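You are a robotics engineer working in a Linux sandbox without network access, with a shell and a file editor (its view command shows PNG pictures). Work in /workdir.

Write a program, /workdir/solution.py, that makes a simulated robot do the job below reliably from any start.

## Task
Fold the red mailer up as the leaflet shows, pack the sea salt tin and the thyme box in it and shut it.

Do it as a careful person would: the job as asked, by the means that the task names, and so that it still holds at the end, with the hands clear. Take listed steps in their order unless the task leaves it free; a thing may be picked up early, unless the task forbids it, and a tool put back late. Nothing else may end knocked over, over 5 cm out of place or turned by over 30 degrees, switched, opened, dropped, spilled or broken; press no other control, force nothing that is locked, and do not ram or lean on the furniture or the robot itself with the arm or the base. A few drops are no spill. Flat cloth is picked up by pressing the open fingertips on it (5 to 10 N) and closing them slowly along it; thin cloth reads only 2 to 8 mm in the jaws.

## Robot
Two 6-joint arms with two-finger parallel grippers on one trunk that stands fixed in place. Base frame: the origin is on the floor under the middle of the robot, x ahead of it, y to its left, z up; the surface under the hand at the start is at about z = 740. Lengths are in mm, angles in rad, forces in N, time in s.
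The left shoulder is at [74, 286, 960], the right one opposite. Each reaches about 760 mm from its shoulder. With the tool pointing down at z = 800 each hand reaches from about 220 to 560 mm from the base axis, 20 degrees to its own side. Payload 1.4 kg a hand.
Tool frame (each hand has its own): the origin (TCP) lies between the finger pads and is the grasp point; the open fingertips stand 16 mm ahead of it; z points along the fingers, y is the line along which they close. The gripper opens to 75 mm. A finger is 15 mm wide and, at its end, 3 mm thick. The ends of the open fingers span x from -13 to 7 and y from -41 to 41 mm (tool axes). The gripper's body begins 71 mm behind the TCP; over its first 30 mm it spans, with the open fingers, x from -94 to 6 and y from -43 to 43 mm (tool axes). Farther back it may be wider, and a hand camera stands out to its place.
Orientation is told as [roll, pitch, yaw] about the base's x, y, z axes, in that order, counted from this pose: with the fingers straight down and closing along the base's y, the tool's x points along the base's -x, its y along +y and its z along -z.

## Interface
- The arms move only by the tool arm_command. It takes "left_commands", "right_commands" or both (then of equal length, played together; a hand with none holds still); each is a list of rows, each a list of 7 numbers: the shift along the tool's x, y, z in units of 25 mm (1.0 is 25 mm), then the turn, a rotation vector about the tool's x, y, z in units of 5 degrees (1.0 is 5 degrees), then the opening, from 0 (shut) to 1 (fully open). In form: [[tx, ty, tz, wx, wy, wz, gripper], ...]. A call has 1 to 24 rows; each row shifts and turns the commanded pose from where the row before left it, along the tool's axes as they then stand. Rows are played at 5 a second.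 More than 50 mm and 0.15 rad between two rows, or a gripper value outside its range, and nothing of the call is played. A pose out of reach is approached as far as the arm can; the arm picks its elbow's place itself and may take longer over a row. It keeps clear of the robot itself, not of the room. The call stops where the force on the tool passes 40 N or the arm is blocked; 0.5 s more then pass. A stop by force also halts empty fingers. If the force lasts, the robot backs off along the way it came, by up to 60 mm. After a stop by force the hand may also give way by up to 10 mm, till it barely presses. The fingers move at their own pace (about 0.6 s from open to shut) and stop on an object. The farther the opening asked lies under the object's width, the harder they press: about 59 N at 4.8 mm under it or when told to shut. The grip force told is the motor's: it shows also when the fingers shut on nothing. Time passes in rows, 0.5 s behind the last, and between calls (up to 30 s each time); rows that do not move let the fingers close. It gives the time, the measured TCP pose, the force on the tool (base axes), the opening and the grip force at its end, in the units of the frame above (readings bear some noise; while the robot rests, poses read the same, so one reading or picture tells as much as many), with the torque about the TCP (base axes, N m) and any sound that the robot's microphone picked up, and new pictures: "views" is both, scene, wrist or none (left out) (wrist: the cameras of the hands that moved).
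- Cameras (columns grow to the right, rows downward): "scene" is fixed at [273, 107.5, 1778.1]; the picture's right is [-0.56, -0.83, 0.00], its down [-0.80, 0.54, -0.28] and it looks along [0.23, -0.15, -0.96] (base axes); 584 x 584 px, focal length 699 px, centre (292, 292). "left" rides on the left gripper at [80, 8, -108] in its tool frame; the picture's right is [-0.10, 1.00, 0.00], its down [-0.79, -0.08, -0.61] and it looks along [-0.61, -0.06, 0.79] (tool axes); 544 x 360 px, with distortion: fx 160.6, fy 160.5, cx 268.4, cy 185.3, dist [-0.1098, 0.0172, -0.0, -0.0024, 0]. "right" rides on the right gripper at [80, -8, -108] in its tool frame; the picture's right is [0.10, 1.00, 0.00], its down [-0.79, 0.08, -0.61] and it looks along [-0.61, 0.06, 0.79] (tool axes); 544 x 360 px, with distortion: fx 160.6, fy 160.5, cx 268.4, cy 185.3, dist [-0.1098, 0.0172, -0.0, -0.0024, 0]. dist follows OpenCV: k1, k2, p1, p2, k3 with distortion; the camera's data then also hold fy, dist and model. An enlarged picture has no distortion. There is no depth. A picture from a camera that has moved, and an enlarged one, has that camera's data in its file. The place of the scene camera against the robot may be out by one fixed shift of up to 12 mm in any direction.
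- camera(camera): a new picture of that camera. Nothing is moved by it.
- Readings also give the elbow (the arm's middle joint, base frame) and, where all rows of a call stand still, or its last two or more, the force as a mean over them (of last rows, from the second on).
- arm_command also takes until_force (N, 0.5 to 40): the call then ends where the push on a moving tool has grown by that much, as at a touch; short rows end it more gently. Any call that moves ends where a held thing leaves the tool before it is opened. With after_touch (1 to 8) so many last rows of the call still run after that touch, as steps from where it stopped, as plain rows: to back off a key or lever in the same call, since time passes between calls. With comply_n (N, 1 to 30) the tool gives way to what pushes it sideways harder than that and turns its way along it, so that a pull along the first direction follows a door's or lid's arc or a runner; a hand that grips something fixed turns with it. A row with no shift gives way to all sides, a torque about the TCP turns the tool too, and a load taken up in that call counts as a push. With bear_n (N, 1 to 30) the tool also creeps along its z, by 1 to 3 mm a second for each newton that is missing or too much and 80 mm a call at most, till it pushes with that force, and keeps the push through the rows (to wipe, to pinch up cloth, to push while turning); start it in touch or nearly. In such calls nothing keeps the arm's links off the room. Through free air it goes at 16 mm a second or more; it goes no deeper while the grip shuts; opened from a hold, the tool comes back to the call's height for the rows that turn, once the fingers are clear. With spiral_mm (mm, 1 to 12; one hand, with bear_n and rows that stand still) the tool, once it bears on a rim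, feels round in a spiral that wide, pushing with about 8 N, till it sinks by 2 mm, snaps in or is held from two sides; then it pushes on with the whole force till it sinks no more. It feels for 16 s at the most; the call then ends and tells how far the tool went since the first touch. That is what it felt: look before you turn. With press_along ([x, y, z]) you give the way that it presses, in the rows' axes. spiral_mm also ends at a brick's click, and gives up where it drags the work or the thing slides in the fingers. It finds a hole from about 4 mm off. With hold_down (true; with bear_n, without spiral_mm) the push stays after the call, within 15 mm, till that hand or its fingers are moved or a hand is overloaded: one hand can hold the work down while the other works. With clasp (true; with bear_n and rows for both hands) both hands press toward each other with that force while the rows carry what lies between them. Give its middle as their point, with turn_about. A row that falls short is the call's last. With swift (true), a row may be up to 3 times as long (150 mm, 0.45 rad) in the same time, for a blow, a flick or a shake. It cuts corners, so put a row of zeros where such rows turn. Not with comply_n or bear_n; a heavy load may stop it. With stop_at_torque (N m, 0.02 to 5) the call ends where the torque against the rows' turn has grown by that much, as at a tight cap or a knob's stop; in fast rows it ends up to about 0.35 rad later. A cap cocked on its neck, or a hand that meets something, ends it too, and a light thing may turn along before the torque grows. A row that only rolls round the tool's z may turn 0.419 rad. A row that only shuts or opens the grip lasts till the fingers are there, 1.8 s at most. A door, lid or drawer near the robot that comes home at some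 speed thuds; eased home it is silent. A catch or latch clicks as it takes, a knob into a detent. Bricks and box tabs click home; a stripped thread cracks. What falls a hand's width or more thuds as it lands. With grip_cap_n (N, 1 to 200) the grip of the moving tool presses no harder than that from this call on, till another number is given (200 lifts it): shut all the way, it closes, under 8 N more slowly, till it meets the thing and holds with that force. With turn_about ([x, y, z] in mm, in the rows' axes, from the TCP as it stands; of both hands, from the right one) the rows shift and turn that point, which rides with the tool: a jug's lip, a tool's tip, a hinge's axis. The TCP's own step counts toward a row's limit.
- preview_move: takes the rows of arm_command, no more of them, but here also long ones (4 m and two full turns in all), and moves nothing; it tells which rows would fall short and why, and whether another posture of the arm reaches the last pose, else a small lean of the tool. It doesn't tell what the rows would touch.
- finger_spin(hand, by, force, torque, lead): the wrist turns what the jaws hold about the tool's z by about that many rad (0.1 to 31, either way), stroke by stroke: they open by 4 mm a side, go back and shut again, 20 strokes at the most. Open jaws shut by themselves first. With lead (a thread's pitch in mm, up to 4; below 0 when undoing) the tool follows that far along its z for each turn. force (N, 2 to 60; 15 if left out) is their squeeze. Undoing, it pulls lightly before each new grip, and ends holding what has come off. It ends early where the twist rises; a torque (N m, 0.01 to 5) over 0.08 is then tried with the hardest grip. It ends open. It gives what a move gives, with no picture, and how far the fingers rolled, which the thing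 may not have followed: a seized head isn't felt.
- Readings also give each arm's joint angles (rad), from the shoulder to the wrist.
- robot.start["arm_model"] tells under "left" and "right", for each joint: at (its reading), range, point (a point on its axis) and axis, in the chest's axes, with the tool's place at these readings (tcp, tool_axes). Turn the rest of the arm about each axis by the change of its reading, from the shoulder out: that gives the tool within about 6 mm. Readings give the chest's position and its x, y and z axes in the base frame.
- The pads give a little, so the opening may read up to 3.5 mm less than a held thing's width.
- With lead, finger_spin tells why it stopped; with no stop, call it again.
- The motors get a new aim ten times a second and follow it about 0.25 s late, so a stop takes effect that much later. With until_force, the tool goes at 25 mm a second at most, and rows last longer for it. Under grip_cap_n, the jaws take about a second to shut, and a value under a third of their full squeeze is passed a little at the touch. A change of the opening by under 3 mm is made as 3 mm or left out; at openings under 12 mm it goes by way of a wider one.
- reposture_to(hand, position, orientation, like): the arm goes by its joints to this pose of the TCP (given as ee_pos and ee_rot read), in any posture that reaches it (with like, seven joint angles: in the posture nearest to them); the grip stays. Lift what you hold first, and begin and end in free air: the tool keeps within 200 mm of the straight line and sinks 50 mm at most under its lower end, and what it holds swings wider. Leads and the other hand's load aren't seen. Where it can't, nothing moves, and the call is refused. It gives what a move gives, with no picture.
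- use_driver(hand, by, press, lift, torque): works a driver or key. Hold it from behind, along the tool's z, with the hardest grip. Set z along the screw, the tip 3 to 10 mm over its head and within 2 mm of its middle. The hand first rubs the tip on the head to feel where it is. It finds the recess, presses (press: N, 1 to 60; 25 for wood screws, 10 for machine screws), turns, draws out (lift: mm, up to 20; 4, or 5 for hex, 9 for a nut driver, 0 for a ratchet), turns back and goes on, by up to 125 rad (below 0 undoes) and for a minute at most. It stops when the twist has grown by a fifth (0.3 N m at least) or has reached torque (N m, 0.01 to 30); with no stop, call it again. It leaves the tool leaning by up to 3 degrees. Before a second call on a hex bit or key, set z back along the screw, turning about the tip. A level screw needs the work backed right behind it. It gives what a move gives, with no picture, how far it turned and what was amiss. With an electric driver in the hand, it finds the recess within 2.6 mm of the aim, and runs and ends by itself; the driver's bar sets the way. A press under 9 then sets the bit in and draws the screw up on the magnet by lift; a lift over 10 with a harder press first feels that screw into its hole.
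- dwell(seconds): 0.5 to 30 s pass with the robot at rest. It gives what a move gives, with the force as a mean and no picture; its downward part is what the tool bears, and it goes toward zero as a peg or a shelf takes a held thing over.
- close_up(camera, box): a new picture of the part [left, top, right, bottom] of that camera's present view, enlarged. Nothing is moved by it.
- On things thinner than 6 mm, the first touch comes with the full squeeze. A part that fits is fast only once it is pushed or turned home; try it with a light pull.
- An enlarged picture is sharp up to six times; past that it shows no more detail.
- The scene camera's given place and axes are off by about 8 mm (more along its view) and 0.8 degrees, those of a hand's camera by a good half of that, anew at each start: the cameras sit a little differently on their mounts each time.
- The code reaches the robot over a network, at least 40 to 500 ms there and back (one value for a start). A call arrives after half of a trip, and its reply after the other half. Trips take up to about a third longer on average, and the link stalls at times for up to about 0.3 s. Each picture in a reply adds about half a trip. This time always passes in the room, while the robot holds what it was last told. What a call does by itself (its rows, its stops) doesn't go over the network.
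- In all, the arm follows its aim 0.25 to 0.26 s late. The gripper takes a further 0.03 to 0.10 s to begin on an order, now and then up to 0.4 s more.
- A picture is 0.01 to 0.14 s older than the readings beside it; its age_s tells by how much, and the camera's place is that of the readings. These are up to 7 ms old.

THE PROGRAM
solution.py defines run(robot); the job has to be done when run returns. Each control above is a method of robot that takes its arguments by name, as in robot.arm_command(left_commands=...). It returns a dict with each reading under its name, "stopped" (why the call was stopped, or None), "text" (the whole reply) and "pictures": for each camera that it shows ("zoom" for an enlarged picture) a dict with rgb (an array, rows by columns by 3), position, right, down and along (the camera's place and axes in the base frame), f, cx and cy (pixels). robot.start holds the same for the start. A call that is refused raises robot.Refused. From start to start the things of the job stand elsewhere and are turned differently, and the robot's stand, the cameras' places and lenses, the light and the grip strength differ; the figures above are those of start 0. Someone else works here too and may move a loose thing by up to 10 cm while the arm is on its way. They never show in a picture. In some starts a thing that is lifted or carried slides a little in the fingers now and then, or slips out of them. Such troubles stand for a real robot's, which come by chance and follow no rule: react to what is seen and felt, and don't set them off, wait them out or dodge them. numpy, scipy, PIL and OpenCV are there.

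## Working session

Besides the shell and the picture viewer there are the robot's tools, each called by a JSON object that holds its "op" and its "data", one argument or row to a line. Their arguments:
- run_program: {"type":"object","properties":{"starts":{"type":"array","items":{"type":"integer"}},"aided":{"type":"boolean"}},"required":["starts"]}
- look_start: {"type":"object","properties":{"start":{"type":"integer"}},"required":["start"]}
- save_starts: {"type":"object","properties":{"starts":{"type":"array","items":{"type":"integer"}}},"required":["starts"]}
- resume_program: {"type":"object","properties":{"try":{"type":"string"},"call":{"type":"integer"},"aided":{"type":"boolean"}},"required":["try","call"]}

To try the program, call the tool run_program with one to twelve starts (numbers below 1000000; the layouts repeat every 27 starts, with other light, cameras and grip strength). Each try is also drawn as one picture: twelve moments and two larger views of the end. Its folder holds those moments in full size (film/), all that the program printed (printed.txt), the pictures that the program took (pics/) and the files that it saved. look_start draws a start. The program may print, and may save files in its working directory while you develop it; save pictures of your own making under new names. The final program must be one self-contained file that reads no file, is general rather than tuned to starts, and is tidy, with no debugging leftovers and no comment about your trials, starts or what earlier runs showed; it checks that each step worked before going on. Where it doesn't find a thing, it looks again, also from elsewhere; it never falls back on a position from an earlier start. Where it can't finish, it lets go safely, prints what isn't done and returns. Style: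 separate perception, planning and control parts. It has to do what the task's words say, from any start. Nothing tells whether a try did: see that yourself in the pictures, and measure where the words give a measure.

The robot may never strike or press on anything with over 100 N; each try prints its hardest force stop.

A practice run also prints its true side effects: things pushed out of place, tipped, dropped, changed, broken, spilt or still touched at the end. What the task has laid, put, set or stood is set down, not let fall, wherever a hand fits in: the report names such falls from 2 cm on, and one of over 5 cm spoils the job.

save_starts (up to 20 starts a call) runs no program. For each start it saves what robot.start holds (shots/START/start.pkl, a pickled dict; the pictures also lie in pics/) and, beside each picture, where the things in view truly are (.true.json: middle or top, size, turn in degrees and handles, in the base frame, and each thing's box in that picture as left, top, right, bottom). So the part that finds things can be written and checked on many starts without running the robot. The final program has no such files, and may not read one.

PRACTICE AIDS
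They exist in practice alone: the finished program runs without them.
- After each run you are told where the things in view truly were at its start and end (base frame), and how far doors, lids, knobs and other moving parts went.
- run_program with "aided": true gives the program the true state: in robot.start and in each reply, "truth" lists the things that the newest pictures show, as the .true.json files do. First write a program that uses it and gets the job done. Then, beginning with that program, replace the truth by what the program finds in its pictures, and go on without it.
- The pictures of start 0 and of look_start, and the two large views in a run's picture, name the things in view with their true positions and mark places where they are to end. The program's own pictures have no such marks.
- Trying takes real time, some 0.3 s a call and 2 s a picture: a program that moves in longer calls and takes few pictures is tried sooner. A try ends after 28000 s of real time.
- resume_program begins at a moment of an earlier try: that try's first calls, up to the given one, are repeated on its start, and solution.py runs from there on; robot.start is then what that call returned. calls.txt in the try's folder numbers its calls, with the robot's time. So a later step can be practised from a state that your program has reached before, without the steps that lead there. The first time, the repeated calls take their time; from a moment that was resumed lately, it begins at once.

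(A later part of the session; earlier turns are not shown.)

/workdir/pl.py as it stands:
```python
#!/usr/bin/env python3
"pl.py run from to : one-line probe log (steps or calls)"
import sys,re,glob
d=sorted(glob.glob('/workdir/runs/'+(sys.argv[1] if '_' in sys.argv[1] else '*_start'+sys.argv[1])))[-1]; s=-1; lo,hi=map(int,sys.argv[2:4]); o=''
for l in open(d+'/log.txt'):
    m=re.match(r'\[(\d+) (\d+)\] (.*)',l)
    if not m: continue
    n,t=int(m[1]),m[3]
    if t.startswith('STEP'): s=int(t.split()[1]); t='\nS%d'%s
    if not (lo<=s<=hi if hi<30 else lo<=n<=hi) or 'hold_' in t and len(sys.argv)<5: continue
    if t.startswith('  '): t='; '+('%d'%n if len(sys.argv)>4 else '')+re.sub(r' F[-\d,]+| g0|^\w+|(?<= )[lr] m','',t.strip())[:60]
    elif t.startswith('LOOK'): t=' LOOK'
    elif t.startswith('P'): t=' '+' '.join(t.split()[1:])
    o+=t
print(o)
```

```bash
cd /workdir && for s in 1 9 23 2 3; do ./pl.py 063_start$s 8 8; done; for s in 1 2 4 16 0 3 9 23; do ./lg.py 063_start$s 5 5 | grep -E "flip:10" | sed -E 's/ [slr][0-9]+//g' | tr '\n' ' '; echo; done;  for s in 2 4 3; do ./pl.py 063_start$s 5 5; done
```

```text
S8; :6 2,0,1; :6 2,-1,-2; :6 0,0,-1 LOOK; :8 -1,-1,1; :10 -4,3,-1 1,-1,-1; :12 1,-2,5; :12 -3,-4,15; :12 -3,-9,4; :12 -3,-2,0; :12 -1,9,2; :12 -1,7,1; :12 LOOK; :20 -1,-3,1 LOOK; :20 -1,0,4 LOOK; :21; :23 1,5,2; :25 3,1,3 0,2,3 LOOK

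S8; :6 2,0,-2; :6 4,-2,-5; :6 1,2,-1; :6 -1,2,2 LOOK; :8 -1,0,2; :10 -3,0,1 3,0,1; :10 0,4,2; :10 0,-1,0; :12 4,-2,5; :12 1,-2,5; :12 2,13,25; :12 -2,-9,-3; :12 0,-4,-2; :12 1,9,0; :12 1,8,0; :12 LOOK; :20 6,-4,1; :20 6,-4,1 LOOK; :20 6,-1,5; :20 6,-1,4 LOOK; :20 6,2,8; :20 6,2,7 LOOK; :20 5,4,10; :20 5,3,8; :21; :23 3,4,2; :25 0,3,2 2,1,2 LOOK

S8; :6 2,-1,0; :6 0,0,-3; :6 0,-2,-1 LOOK; :8 -1,-1,0; :10 -3,1,1 2,1,0; :12 1,-1,4; :12 -2,-2,16; :12 -2,-9,4; :12 -1,-2,-2; :12 0,7,2; :12 1,6,1; :12LOST raise_back:16 s77/203 l72/173 r103/107 @391,11,-113 t3 e0.1,-2.6,0.6 T0 bk=139(138) ld=3(1) Lbe=0(-8) Rbe=-5(-6) Lw=-5(-4) Rw=-8(-9) LOOK; :20 1,-4,1 LOOK; :20 2,-1,4 LOOK; :20 2,2,7; :20 2,2,7 LOOK; :20 3,5,10; :20 3,4,9; :21; :23 3,3,1; :25 0,1,4 0,1,3 LOOK

S8; :6 1,-1,-1 LOOK; :8 1,-1,-1; :10 -1,3,0 1,4,1; :10 0,3,0; :10 1,1,-1; :12 1,2,2; :12 1,5,4; :12 -2,1,0; :12 -3,3,-1; :12 -2,1,-1; :12 LOOK; :20 -2,6,1; :20 -1,5,1 LOOK; :20 -2,8,5; :20 -1,6,2 LOOK; :21; :23 0,3,1; :25 2,1,2 1,0,1 LOOK

S8; :6 1,-1,-1 LOOK; :8 1,0,0; :10 3,-1,3 -1,-2,-1; :12 1,-2,3; :12 -1,2,7; :12 -2,1,4; :12 1,-6,3; :12 0,-5,5; :12 1,-5,1; :12 LOOK; :20 -3,0,6; :20 -1,-1,4 LOOK; :20 0,2,8; :20 -1,1,7 LOOK; :20 0,1,6; :20 -1,-1,5 LOOK; :21; :23 0,0,1; :25 0,2,3 0,-2,1 LOOK
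150 L flip:10 @397,2,-114 t8 e0,-1,0 T8 bk=8(9) 164 L flip:10 @392,3,-113 e0,0,0 bk=17(18) 
110 L flip:10 @384,-67,-113 e0,-1,1 Rbe=5(6) 127 L flip:10 @386,-61,-114 t11 e0,-2,1 T11 bk=11(12) 
111 L flip:10 @384,13,-113 t8 e0,-2,0 T7 bk=8 126 L flip:10 @374,17,-112 t13 e-1,-3,0 T13 bk=13 
111 L flip:10 @433,-8,-109 t7 e1,0,1 T7 bk=8 126 L flip:10 @429,-8,-109 e1,0,0 bk=19(20) 
104 L flip:10 @387,-5,-107 t10 e1,-2,0 T10 bk=10(11) 
118 L flip:10 @384,-2,-113 t16 e-1,-2,0 T16 bk=15 
125 L flip:10 @385,-6,-113 t16 e0,-3,0 T16 bk=16 
119 L flip:10 @386,-9,-115 e0,0,0 bk=14(15) 

S5; :3 -1,1,0 g75 LOOK; :4 -1,1,-2 g75; :4 1,0,-1 g75; :4 -1,0,0 g75; :6 -2,0,0 g75; :7 -2,4,0 g65; :8 -7,-5,-6 g54; :9 -1,10,4 g75; :10 2,1,-1 3,2,0 g28 LOOK## 5#2; :3 0,3,1 g75; :3 2,1,-1 g75; :3 2,-2,-1 g75; :3 -1,-1,0 g75 LOOK; :4 -2,0,0 g75; :4 -1,0,0 g75; :6 -2,2,0 g75; :7 -1,3,0 g63; :8 -5,0,-6 g53; :9 1,5,2 g75; :10 1,1,0 4,3,0 g34 LOOK

S5; :3 2,0,1 g75 LOOK; :4 3,1,-1 g75; :4 0,-2,1 g75; :4 -2,1,3 g75; :4 0,0,1 g75; :6 5,-2,-1 g75; :7 7,-5,-3 g60; :8 8,-4,-9 g49; :9 -3,6,3 g75; :10 3,2,1 3,1,0 g27 LOOK## 5#2; :3 1,-1,2 g75; :3 -1,1,0 g75 LOOK; :4 2,-1,-4 g75; :4 0,0,-1 g75; :6 3,0,0 g75; :7 5,-3,-4 g54; :8 6,-2,-7 g54; :9 -3,7,5 g74; :10 1,2,-1 3,1,0 g27 LOOK

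S5; :3 -1,0,0 g75 LOOK; :4 -1,1,-1 g75; :6 0,0,0 g75; :7 3,-3,-1 g60; :8 0,-4,-7 g54; :9 -3,4,4 g75; :10 1,2,3 1,-1,2 g15 LOOK
```

```bash
cd /workdir && wc -l src/*.py
```

```text
  111 src/arm.py
  100 src/blank.py
  152 src/ctl.py
   59 src/eyes.py
  541 src/job.py
  139 src/kin.py
  420 src/plan.py
  246 src/see.py
  110 src/see2.py
 1878 total
```

```bash
cd /workdir && cat src/job.py
```

```text
class Worker:
    """Keeps track of the mailer and the items, and has the hands' basic skills."""

    def __init__(self, robot):
        self.rig = Rig(robot)
        self.arms = self.rig.arms
        self.eyes = Eyes(self.rig)
        self.state = {**FLAT, 'x': 385, 'y': 0, 'yaw': -90}
        self.expected = {}
        self.locked = {('top', -1): 0, ('top', 1): 0}
        self.places = {}
        self.holds = {}
        self.bench = None

    def go(self, s, *moves, within=None):
        """Queue moves that are given in the mailer's frame, or within another."""
        where = footing(self.state) if within is None else within
        for move in moves:
            self.arms[s].to(*move._replace(goal=None if move.goal is None else where @ move.goal,
                                           force=where[:3, :3] @ move.force))

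    def do(self, s, moves, **options):
        self.go(s, *moves)
        self.rig.play(**options)

    def reach(self, s, moves, within=2, tries=3):
        self.go(s, *moves)
        self.rig.settle(self.arms[s], within=within, tries=tries)

    def approach(self, s, moves):
        """Bring a hand up to the mailer, and make sure that this is still where it was."""
        before = footing(self.state)
        self.reach(s, moves)
        self.look()
        if apart(before, footing(self.state)) > 7:
            raise Trouble('the mailer has moved')

    def touch(self, s, hand, force):
        self.arms[s].to(hand, step=4).to(force=-force * Z, rows=4)

    def lift_off(self, s, height=70):
        arm = self.arms[s].to(rows=3)
        arm.to(up(12, arm.aim), step=6).to(up(height - 12, arm.aim))

    def stand_by(self, *sides, where=WATCH):
        middle = place(np.clip(self.state['x'], 375, 440), np.clip(self.state['y'], -120, 120), -90)
        for s in sides or self.arms:
            if s not in self.holds:
                self.arms[s].to(middle @ tilted(s, *where), 0)

    def let_go(self, *sides):
        """Open the hands that hold the mailer and take them away from it."""
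        for s in sides or self.arms:
            if held := self.holds.pop(s, None):
                arm = self.arms[s].to(rows=3).to(gap=30, rows=3)
                arm.to(up(60, arm.aim) if held == 'front' else back_off(80, arm.aim), step=15)
                self.stand_by(s)
                self.rig.play()

    def withdraw(self):
        """From wherever they are, the hands set down what they carry, open a little and back away."""
        for s, arm in sorted(self.arms.items(), key=lambda pair: pair[0] in self.holds):
            held = self.holds.pop(s, None)
            with contextlib.suppress(Trouble):
                if held in ITEMS:
                    arm.to(up(COUNTER + 6 - apply(arm.aim, TIP)[2], arm.aim), step=8)
                    self.rig.play(until_force=8)
            with contextlib.suppress(Trouble):
                arm.to(arm.pose, rows=2).to(gap=min(STROKE, arm.width + 20), rows=3)
                arm.to(up(10, back_off(60, arm.aim)), step=12).to(up(40, arm.aim))
                self.rig.play(grip_cap_n=200)
            with contextlib.suppress(Trouble):
                self.stand_by(s)
                self.rig.play()

    def overview(self, where):
        for s, arm in self.arms.items():
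            arm.to(place(385, 0, -90) @ tilted(s, *where), 0)
        return self.eyes.views()

    def survey(self):
        """Find the flat blank, calibrate arms and cameras on it, find the items and map the counter."""
        for where in SURVEYS:
            views = self.overview(where)
            for s, arm in self.arms.items():
                for hand in CALIBRATION + SURVEYS[:1]:
                    arm.to(place(385, 0, -90) @ tilted(s, *hand), step=40)
                    views.append(self.eyes.view(arm.side))
            views.append(self.eyes.view('scene'))
            if state := self.eyes.calibrate(views):
                break
        else:
            raise Trouble('the flat mailer was not found')
        self.state = state
        for item in ITEMS:
            self.search(item, views[-1:])
        self.bench = Bench(*map_counter(views, state, self.places.values()))

    def look(self):
        """Bring the mailer's state up to date from where the hands are; failing that, search for it."""
        guess = {**self.state, **self.expected}
        points = np.vstack(footprint(self.state) + footprint(guess))
        state = track_mailer(self.eyes.views(points), self.state, self.expected, self.locked)
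        state = state or track_mailer(self.eyes.views(), self.state, self.expected, self.locked, 120)
        if not state:
            raise Trouble('the mailer was lost from sight')
        self.state, self.expected = state, {}

    def review(self):
        self.stand_by()
        self.look()

    def recover(self):
        """Get clear and find the mailer again, if need be from elsewhere."""
        self.withdraw()
        for where in [WATCH] + SURVEYS:
            with contextlib.suppress(Trouble):
                self.stand_by(where=where)
                return self.look()
        raise Trouble('the mailer was not found')

    def sight(self, item, guess):
        """The item's pose, if a close-up shows it near a guess; the hand's own camera counts first when near."""
        arm = self.arms[item.side]
        near = np.linalg.norm((arm.aim - guess)[:3, 3]) < 180
        for name in (arm.side, 'scene') if near else ('scene', arm.side):
            if view := self.eyes.view(name, apply(guess, corners((-55, -65, 0), (55, 65, ITEM_HEIGHT)))):
                where, clarity = fit_item([view], item, guess, {'x': 4, 'y': 4, 'yaw': 6})
                if clarity > 0.45:
                    return where
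        return None

    def search(self, item, views=()):
        """Find an item on the counter, in views at hand or else in new ones from several places."""
        for batch in itertools.chain([views], map(self.overview, SURVEYS)):
            for view in batch:
                guess, match = search_item(view, item)
                if match > 0.12 and (where := self.sight(item, guess)) is not None:
                    self.places[item] = where
                    return
        raise Trouble(f'the {item.name} was not found')

    def confirm(self, item, where):
        """Where the item lies, a hand being about to touch it; trouble if that is not where it was."""
        self.places.pop(item, None)
        seen = self.sight(item, where)
        if seen is not None:
            self.places[item] = seen
        if seen is None or apart(seen, where) > 25:
            raise Trouble(f'the {item.name} has moved')
        return seen

    def slide(self, paths, force):
        """The hands press their fingertips down and take what is under them along the paths."""
        rows = max(steps_between(*path[:2], 12, 0.1) for path in paths.values())
        for s, path in paths.items():
            self.touch(s, path[0], force)
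            pushes = [force * (0.6 * unit(apply(b, TIP) - apply(a, TIP)) - Z) for a, b in zip(path, path[1:])]
            self.arms[s].to(force=pushes[0], rows=2)
            for hand, push in zip(path[1:], pushes):
                self.arms[s].to(hand, force=push, rows=rows)
        self.rig.play()
        for s in paths:
            self.arms[s].to(self.arms[s].pose, force=-force * Z, rows=2)
            self.lift_off(s)

    def pick(self, item):
        """Take an item off the counter, first sliding it into reach if need be."""
        arm = self.arms[item.side]
        for _ in range(3):
            if item not in self.places:
                self.search(item)
            if (where := easier_end(arm.model, self.places[item], self.state)) is not None:
                break
            self.rig.settle(arm.to(up(40, pull_path(arm.model, self.places[item])[0]), 0))
            path = pull_path(arm.model, self.confirm(item, self.places[item]))
            del self.places[item]
            self.rig.settle(arm.to(up(8, path[0])))
            self.slide({item.side: path}, 6)
        else:
            raise Trouble(f'the {item.name} is out of reach')
        arm.to(up(90, where @ ITEM_GRASP), STROKE).to(up(45, where @ ITEM_GRASP))
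        grasp = self.confirm(item, where) @ ITEM_GRASP
        del self.places[item]
        self.rig.settle(arm.to(up(22, grasp)))
        self.rig.settle(arm.to(grasp), tries=2)
        arm.to(gap=0, rows=0).to(rows=6)
        self.rig.play(grip_cap_n=12)
        self.holds[item.side] = item
        arm.to(up(12, grasp), step=6)
        self.check_held(item)

    def check_held(self, item):
        self.rig.play()
        if abs(self.arms[item.side].width - item.width) > 8:
            del self.holds[item.side]
            raise Trouble(f'the {item.name} is not in the hand')

    def hold_front(self, s, goal):
        """A hand takes the mailer by its front wall, moves it to the goal and holds it down there."""
        if self.holds.get(s) == 'front':
            return
        if self.holds:
            self.let_go()
            self.look()
        self.approach(s, [Move(up(55, on_front_wall(s, self.state['front'])), 34)])
        self.reach(s, [Move(on_front_wall(s, self.state['front']), step=12)], 1.5, 2)
        self.do(s, [Move(gap=0, rows=7), Move(rows=2)], grip_cap_n=200)
        self.holds[s] = 'front'
        self.expected.update(spot_of(goal), front=89)
        for k in range(1, 5):
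            self.go(s, Move(on_front_wall(s, 89.5)), within=mix(footing(self.state), goal, k / 4))
        self.rig.settle(self.arms[s])
        self.go(s, Move(force=-18 * Z, rows=4))
        self.look()
        if apart(footing(self.state), goal) > 20:
            raise Trouble('the front wall is not held')

    def hold_tuck(self, s):
        """A hand takes the tuck by its faces."""
        def grasp():
            return on_tuck(s, self.state['lid'], self.state['tuck'], self.state['back'])

        self.approach(s, [Move(shift(s * 50 * X) @ back_off(70, grasp()), 40), Move(back_off(55, grasp()))])
        self.do(s, [Move(grasp(), step=12), Move(gap=0, rows=8), Move(rows=2)], grip_cap_n=200)
        self.holds[s] = 'tuck'

    def hold_side_wall(self):
        """The left hand holds the mailer down by the top of its side wall."""
        self.let_go()
        self.review()
        self.approach(-1, [Move(shift(-70 * X) @ up(30, WALL_HOLDER), 0), Move(up(10, WALL_HOLDER), step=15)])
        self.reach(-1, [Move(up(6, WALL_HOLDER))], 1.5)
        self.touch(-1, footing(self.state) @ WALL_HOLDER, 20)
        self.holds[-1] = 'side'

    def push_through(self, s, stages, within, seconds):
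        """Push a flap round stage by stage, and hold it there till its crease has set."""
        for stage in stages:
            self.reach(s, stage, within, 1)
        self.rig.ask('dwell', seconds=seconds)


class Job(Worker):
    """The steps of the leaflet, each with the check that tells whether it is done."""

    def __init__(self, robot):
        super().__init__(robot)
        self.packed = set()
        self.wing_limits = {-1: 154, 1: 154}
        self.pressed_home = False

    def steps(self):
        """Each step's name, check and action."""
        def step(name, check, action, *arguments):
            return name, functools.partial(check, *arguments), functools.partial(action, *arguments)

        def past(angle):
            return lambda hinge: self.state[hinge] > angle

        yield 'look round', lambda: self.bench, self.survey
        for item in ITEMS:
            yield step(f'put the {item.name} aside', self.is_aside, self.put_aside, item)
        for panel in FLIPS:
            yield step('break the creases', self.is_flipped, self.flip, panel)
        yield 'raise the front wall', lambda: self.state['front'] > 68, self.raise_front
        yield 'raise the back wall', lambda: self.state['back'] > 70, self.raise_back
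        for s in (1, -1):
            for ear in EAR_HAND:
                yield step('fold the ears in', past(72), self.fold_ear, (ear, s))
            yield step('roll the side walls in', self.is_rolled, self.roll_side, s)
        for item in ITEMS:
            yield step(f'pack the {item.name}', self.packed.__contains__, self.pack, item)
        yield 'fold the tuck', lambda: self.state['tuck'] > 50, self.fold_tuck
        for s in (-1, 1):
            yield step('fold the wings', past(86), self.fold_wing, ('wing', s))
        yield 'shut the lid', self.is_shut, self.shut

    def complete(self, check, action, tries=5):
        """Act until the check holds, starting afresh after any trouble."""
        reason = 'it does not hold'
        for _ in range(tries):
            if check():
                return
            try:
                action()
            except Trouble as trouble:
                reason = trouble
                self.recover()
        if not check():
            raise Trouble(reason)

    def is_aside(self, item):
        return item in self.places and not (cover(item_corners(item, self.places[item]), 3)
                                            & self.bench.needed(footing(self.state))).any()

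    def put_aside(self, item):
        arm = self.arms[item.side]
        self.pick(item)
        where = self.bench.parking(arm.model, arm.aim, self.bench.needed(footing(self.state)))
        arm.to(up(12, where @ ITEM_GRASP), step=20)
        self.rig.settle(arm, within=3)
        self.check_held(item)
        arm.to(where @ ITEM_GRASP, force=-2 * Z, step=4).to(gap=item.width - 3, rows=0).to(gap=STROKE, rows=4)
        arm.to(up(80, arm.aim), step=20)
        del self.holds[item.side]
        self.confirm(item, where)
        self.stand_by(item.side)

    def bring_blank(self):
        """Two fingertips drag the blank to where it is first folded."""
        for _ in range(8):
            if apart(footing(self.state), self.bench.flip) < 20:
                return
            before, goal = footing(self.state), self.bench.next_stroke(footing(self.state))
            paths = drag_paths(self.state, goal)
            for s, path in paths.items():
                self.arms[s].to(up(80, path[0]), 0).to(up(8, path[0]), step=15)
            self.rig.settle(*self.arms.values(), within=2)
            self.look()
            if apart(before, footing(self.state)) > 12:
                raise Trouble('the mailer has moved')
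            self.expected.update(spot_of(goal))
            self.slide(paths, 11)
            self.review()
        raise Trouble('the blank does not follow the fingers')

    def is_flipped(self, panel):
        return np.degrees(np.arccos(panel_poses(self.state)[panel][2, 2])) > (9 if panel in CENTRAL else 13)

    def flip(self, panel):
        self.bring_blank()
        s, moves = FLIPS[panel][0], flip_moves(panel)
        self.approach(s, moves['approach'])
        self.reach(s, moves['approach'][1:], 1.5)
        self.expected[panel] = 17
        self.do(s, moves['press'])
        self.do(s, moves['squeeze'], grip_cap_n=15)
        self.do(s, moves['swing'])
        self.do(s, moves['release'], grip_cap_n=15)
        self.review()

    def raise_front(self):
        self.bring_blank()

        def plan():
            back = inverse(footing(self.state))
            return front_moves(self.state['front'], back @ self.bench.swing, back @ self.bench.push)

        self.approach(-1, plan()['approach'])
        moves = plan()
        self.expected.update(spot_of(self.bench.push), front=82, tip=10)
        self.do(-1, moves['fork'])
        self.do(-1, moves['grasp'], grip_cap_n=200)
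        self.do(-1, moves['fold'])
        self.rig.ask('dwell', seconds=12)
        self.reach(-1, moves['return'])
        self.do(-1, moves['release'])
        self.review()

    def raise_back(self):
        if apart(footing(self.state), self.bench.push) > 35:
            self.hold_front(-1, self.bench.push)
            self.let_go()
            self.look()
        moves = back_moves()
        self.approach(-1, [Move(up(110, BACK_HOLDER), 0), Move(up(40, BACK_HOLDER))])
        self.expected.update(back=82, tip=0)
        self.reach(-1, [Move(up(8, BACK_HOLDER), step=15)], 3)
        self.touch(-1, footing(self.state) @ BACK_HOLDER, 28)
        self.reach(1, moves['approach'], 3)
        self.go(1, *moves['enter'])
        self.push_through(1, moves['stages'], 6, 0.5)
        angle = 128
        for _ in range(4):
            self.expected.update(back=min(angle, 142), lid=0)
            self.look()
            if self.state['back'] > 141.5:
                break
            angle = min(156, angle + min(12, 144.5 - self.state['back']))
            self.reach(1, [back_push(angle)], 6, 1)
        self.rig.ask('dwell', seconds=12)
        self.expected.update(back=84, lid=0)
        self.do(1, moves['release'])
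        self.lift_off(-1, 110)
        self.review()

    def fold_ear(self, ear):
        s, moves = ear[1], ear_moves(*ear, self.state)
        self.hold_front(-s, self.bench.fold)
        self.expected[ear] = 87
        self.reach(s, moves['approach'], 3, 2)
        self.push_through(s, moves['stages'], 4, 12)
        self.do(s, moves['release'])
        self.review()

    def is_rolled(self, s):
        return ('outer', s) in self.locked

    def roll_side(self, s):
        arm, clicks = self.arms[s], self.rig.clicks
        self.hold_front(-s, self.bench.fold)
        for moves in upright_moves(s).values():
            self.do(s, moves)
        moves = side_moves(s, self.state)
        done = {('outer', s): 90, ('top', s): 94, ('inner', s): 86, **{(ear, s): 90 for ear in EAR_HAND}}
        self.locked.pop(('top', s), None)
        self.expected.update(done, back=89)
        if self.state['outer', s] < 70:
            self.reach(s, moves['approach'], 2, 2)
            self.do(s, moves['enter'])
            self.reach(s, moves['raise'], 4, 1)
            self.reach(s, moves['lower'], 2, 2)
            self.push_through(s, moves['stages'], 4, 8)
        else:
            self.reach(s, moves['above'])
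        self.reach(s, moves['straddle'], 3, 2)
        self.do(s, moves['narrow'], grip_cap_n=200)
        self.do(s, moves['squeeze'])
        for grip, phase in ((6, 'ease'), (9, 'regrip'), (4, 'regrip')):
            for stroke in [moves[phase]] + [[move] for move in moves['draw']]:
                if self.rig.clicks < clicks + 2:
                    self.do(s, stroke, grip_cap_n=grip)
        arm.to(arm.pose, rows=3)
        self.rig.play(grip_cap_n=2)
        self.do(s, [Move(gap=40, rows=6)], grip_cap_n=200)
        arm.to(up(70, arm.aim))
        self.reach(s, [Move(up(25, on_wall_top(s)), 0), Move(up(7, on_wall_top(s)), step=8)])
        self.do(s, [Move(on_wall_top(s), step=3), Move(force=-24 * Z, rows=12)])
        self.lift_off(s, 30)
        self.review()
        if self.rig.clicks > clicks and self.state['outer', s] > 84:
            self.locked.update(done)
            if self.is_rolled(-s):
                self.locked.update(front=90, back=90)

    def pack(self, item):
        s, arm = item.side, self.arms[item.side]
        if apart(footing(self.state), self.bench.pack) > 15:
            self.let_go()
            self.hold_front(1, self.bench.pack)
        self.let_go()
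        self.pick(item)
        self.go(s, *pack_moves(item, ITEM_GRASP)['beside'])
        self.check_held(item)
        self.look()
        self.approach(s, pack_moves(item, ITEM_GRASP)['over'])
        self.check_held(item)
        held = arm.pose @ inverse(ITEM_GRASP)
        seen, clarity = fit_item([self.eyes.view(arm.side)], item, held, {'x': 0.5, 'y': 3})
        moves = pack_moves(item, inverse(seen) @ arm.pose if clarity > 0.3 else ITEM_GRASP)
        self.reach(s, moves['align'], 1.5)
        self.reach(s, moves['lower'], 1.5, 2)
        self.do(s, moves['rest'])
        del self.holds[s]
        self.do(s, moves['release'])
        self.stand_by(s, where=PEEK)
        if self.sight(item, footing(self.state) @ berth(item)) is not None:
            self.packed.add(item)
        self.review()

    def fold_tuck(self):
        self.hold_front(-1, self.bench.pack)
        self.hold_tuck(1)
        moves = tuck_moves(1)
        self.expected.update(lid=-5, tuck=68)
        self.do(1, moves['fold'])
        self.rig.ask('dwell', seconds=10)
        self.reach(1, moves['return'], 3, 2)
        self.do(1, [Move(force=-10 * Z, rows=3)])
        self.let_go(-1)
        self.look()

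    def fold_wing(self, wing):
        s = wing[1]
        if self.holds.get(-s) != 'tuck':
            self.let_go()
            self.look()
            self.hold_tuck(-s)
            self.expected.update(lid=-5, tuck=68)
            self.reach(-s, [Move(on_tuck(-s, -5, 70))], 3, 2)
            self.go(-s, Move(force=-10 * Z, rows=3))
            self.look()
        if self.state[wing] > 60:
            self.wing_limits[s] = min(170, self.wing_limits[s] + (92 - self.state[wing]) / 0.6)
        moves = wing_moves(s, self.state, self.wing_limits[s])
        self.expected[wing] = 93
        self.reach(s, moves['approach'], 3, 2)
        self.push_through(s, moves['stages'], 2.5, 12)
        self.do(s, moves['release'])
        self.review()

    def is_tucked(self):
        return self.state['lid'] > 57 and self.state['tuck'] > np.interp(self.state['lid'], [60, 85], [92, 78])

    def is_shut(self):
        return self.pressed_home and self.is_tucked() and self.state['lid'] > 81

    def steer_tuck(self, moves):
        self.reach(1, moves['approach'])
        self.expected.update(lid=68, tuck=103)
        self.do(1, moves['bend'])
        self.do(1, moves['pinch'], grip_cap_n=8)
        for stage in moves['steer']:
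            self.reach(1, stage, 4, 2)
        self.do(1, moves['change'], grip_cap_n=200)
        self.look()
        if not self.is_tucked():
            self.expected.update(lid=35, tuck=68)
            raise Trouble('the tuck is not inside')

    def shut(self):
        self.hold_side_wall()
        moves = lid_moves(self.state)
        if self.is_tucked():
            self.reach(1, moves['above'], 3)
        else:
            self.steer_tuck(moves)
        self.expected.update(lid=91, tuck=89)
        self.do(1, moves['lower'])
        self.do(1, moves['press'])
        self.rig.ask('dwell', seconds=12)
        self.pressed_home = self.arms[1].miss()[2] < 4
        self.lift_off(1, 60)
        self.let_go()
        self.review()


def run(robot):
    job = Job(robot)
    steps = list(job.steps())
    for number, (_, check, action) in enumerate(steps):
        try:
            job.complete(check, action)
        except Trouble as trouble:
            job.withdraw()
            print(f'Stopped: {trouble}. Not done:', ', '.join(dict.fromkeys(step[0] for step in steps[number:])))
            return
    print('The mailer is folded, packed and shut.')
```

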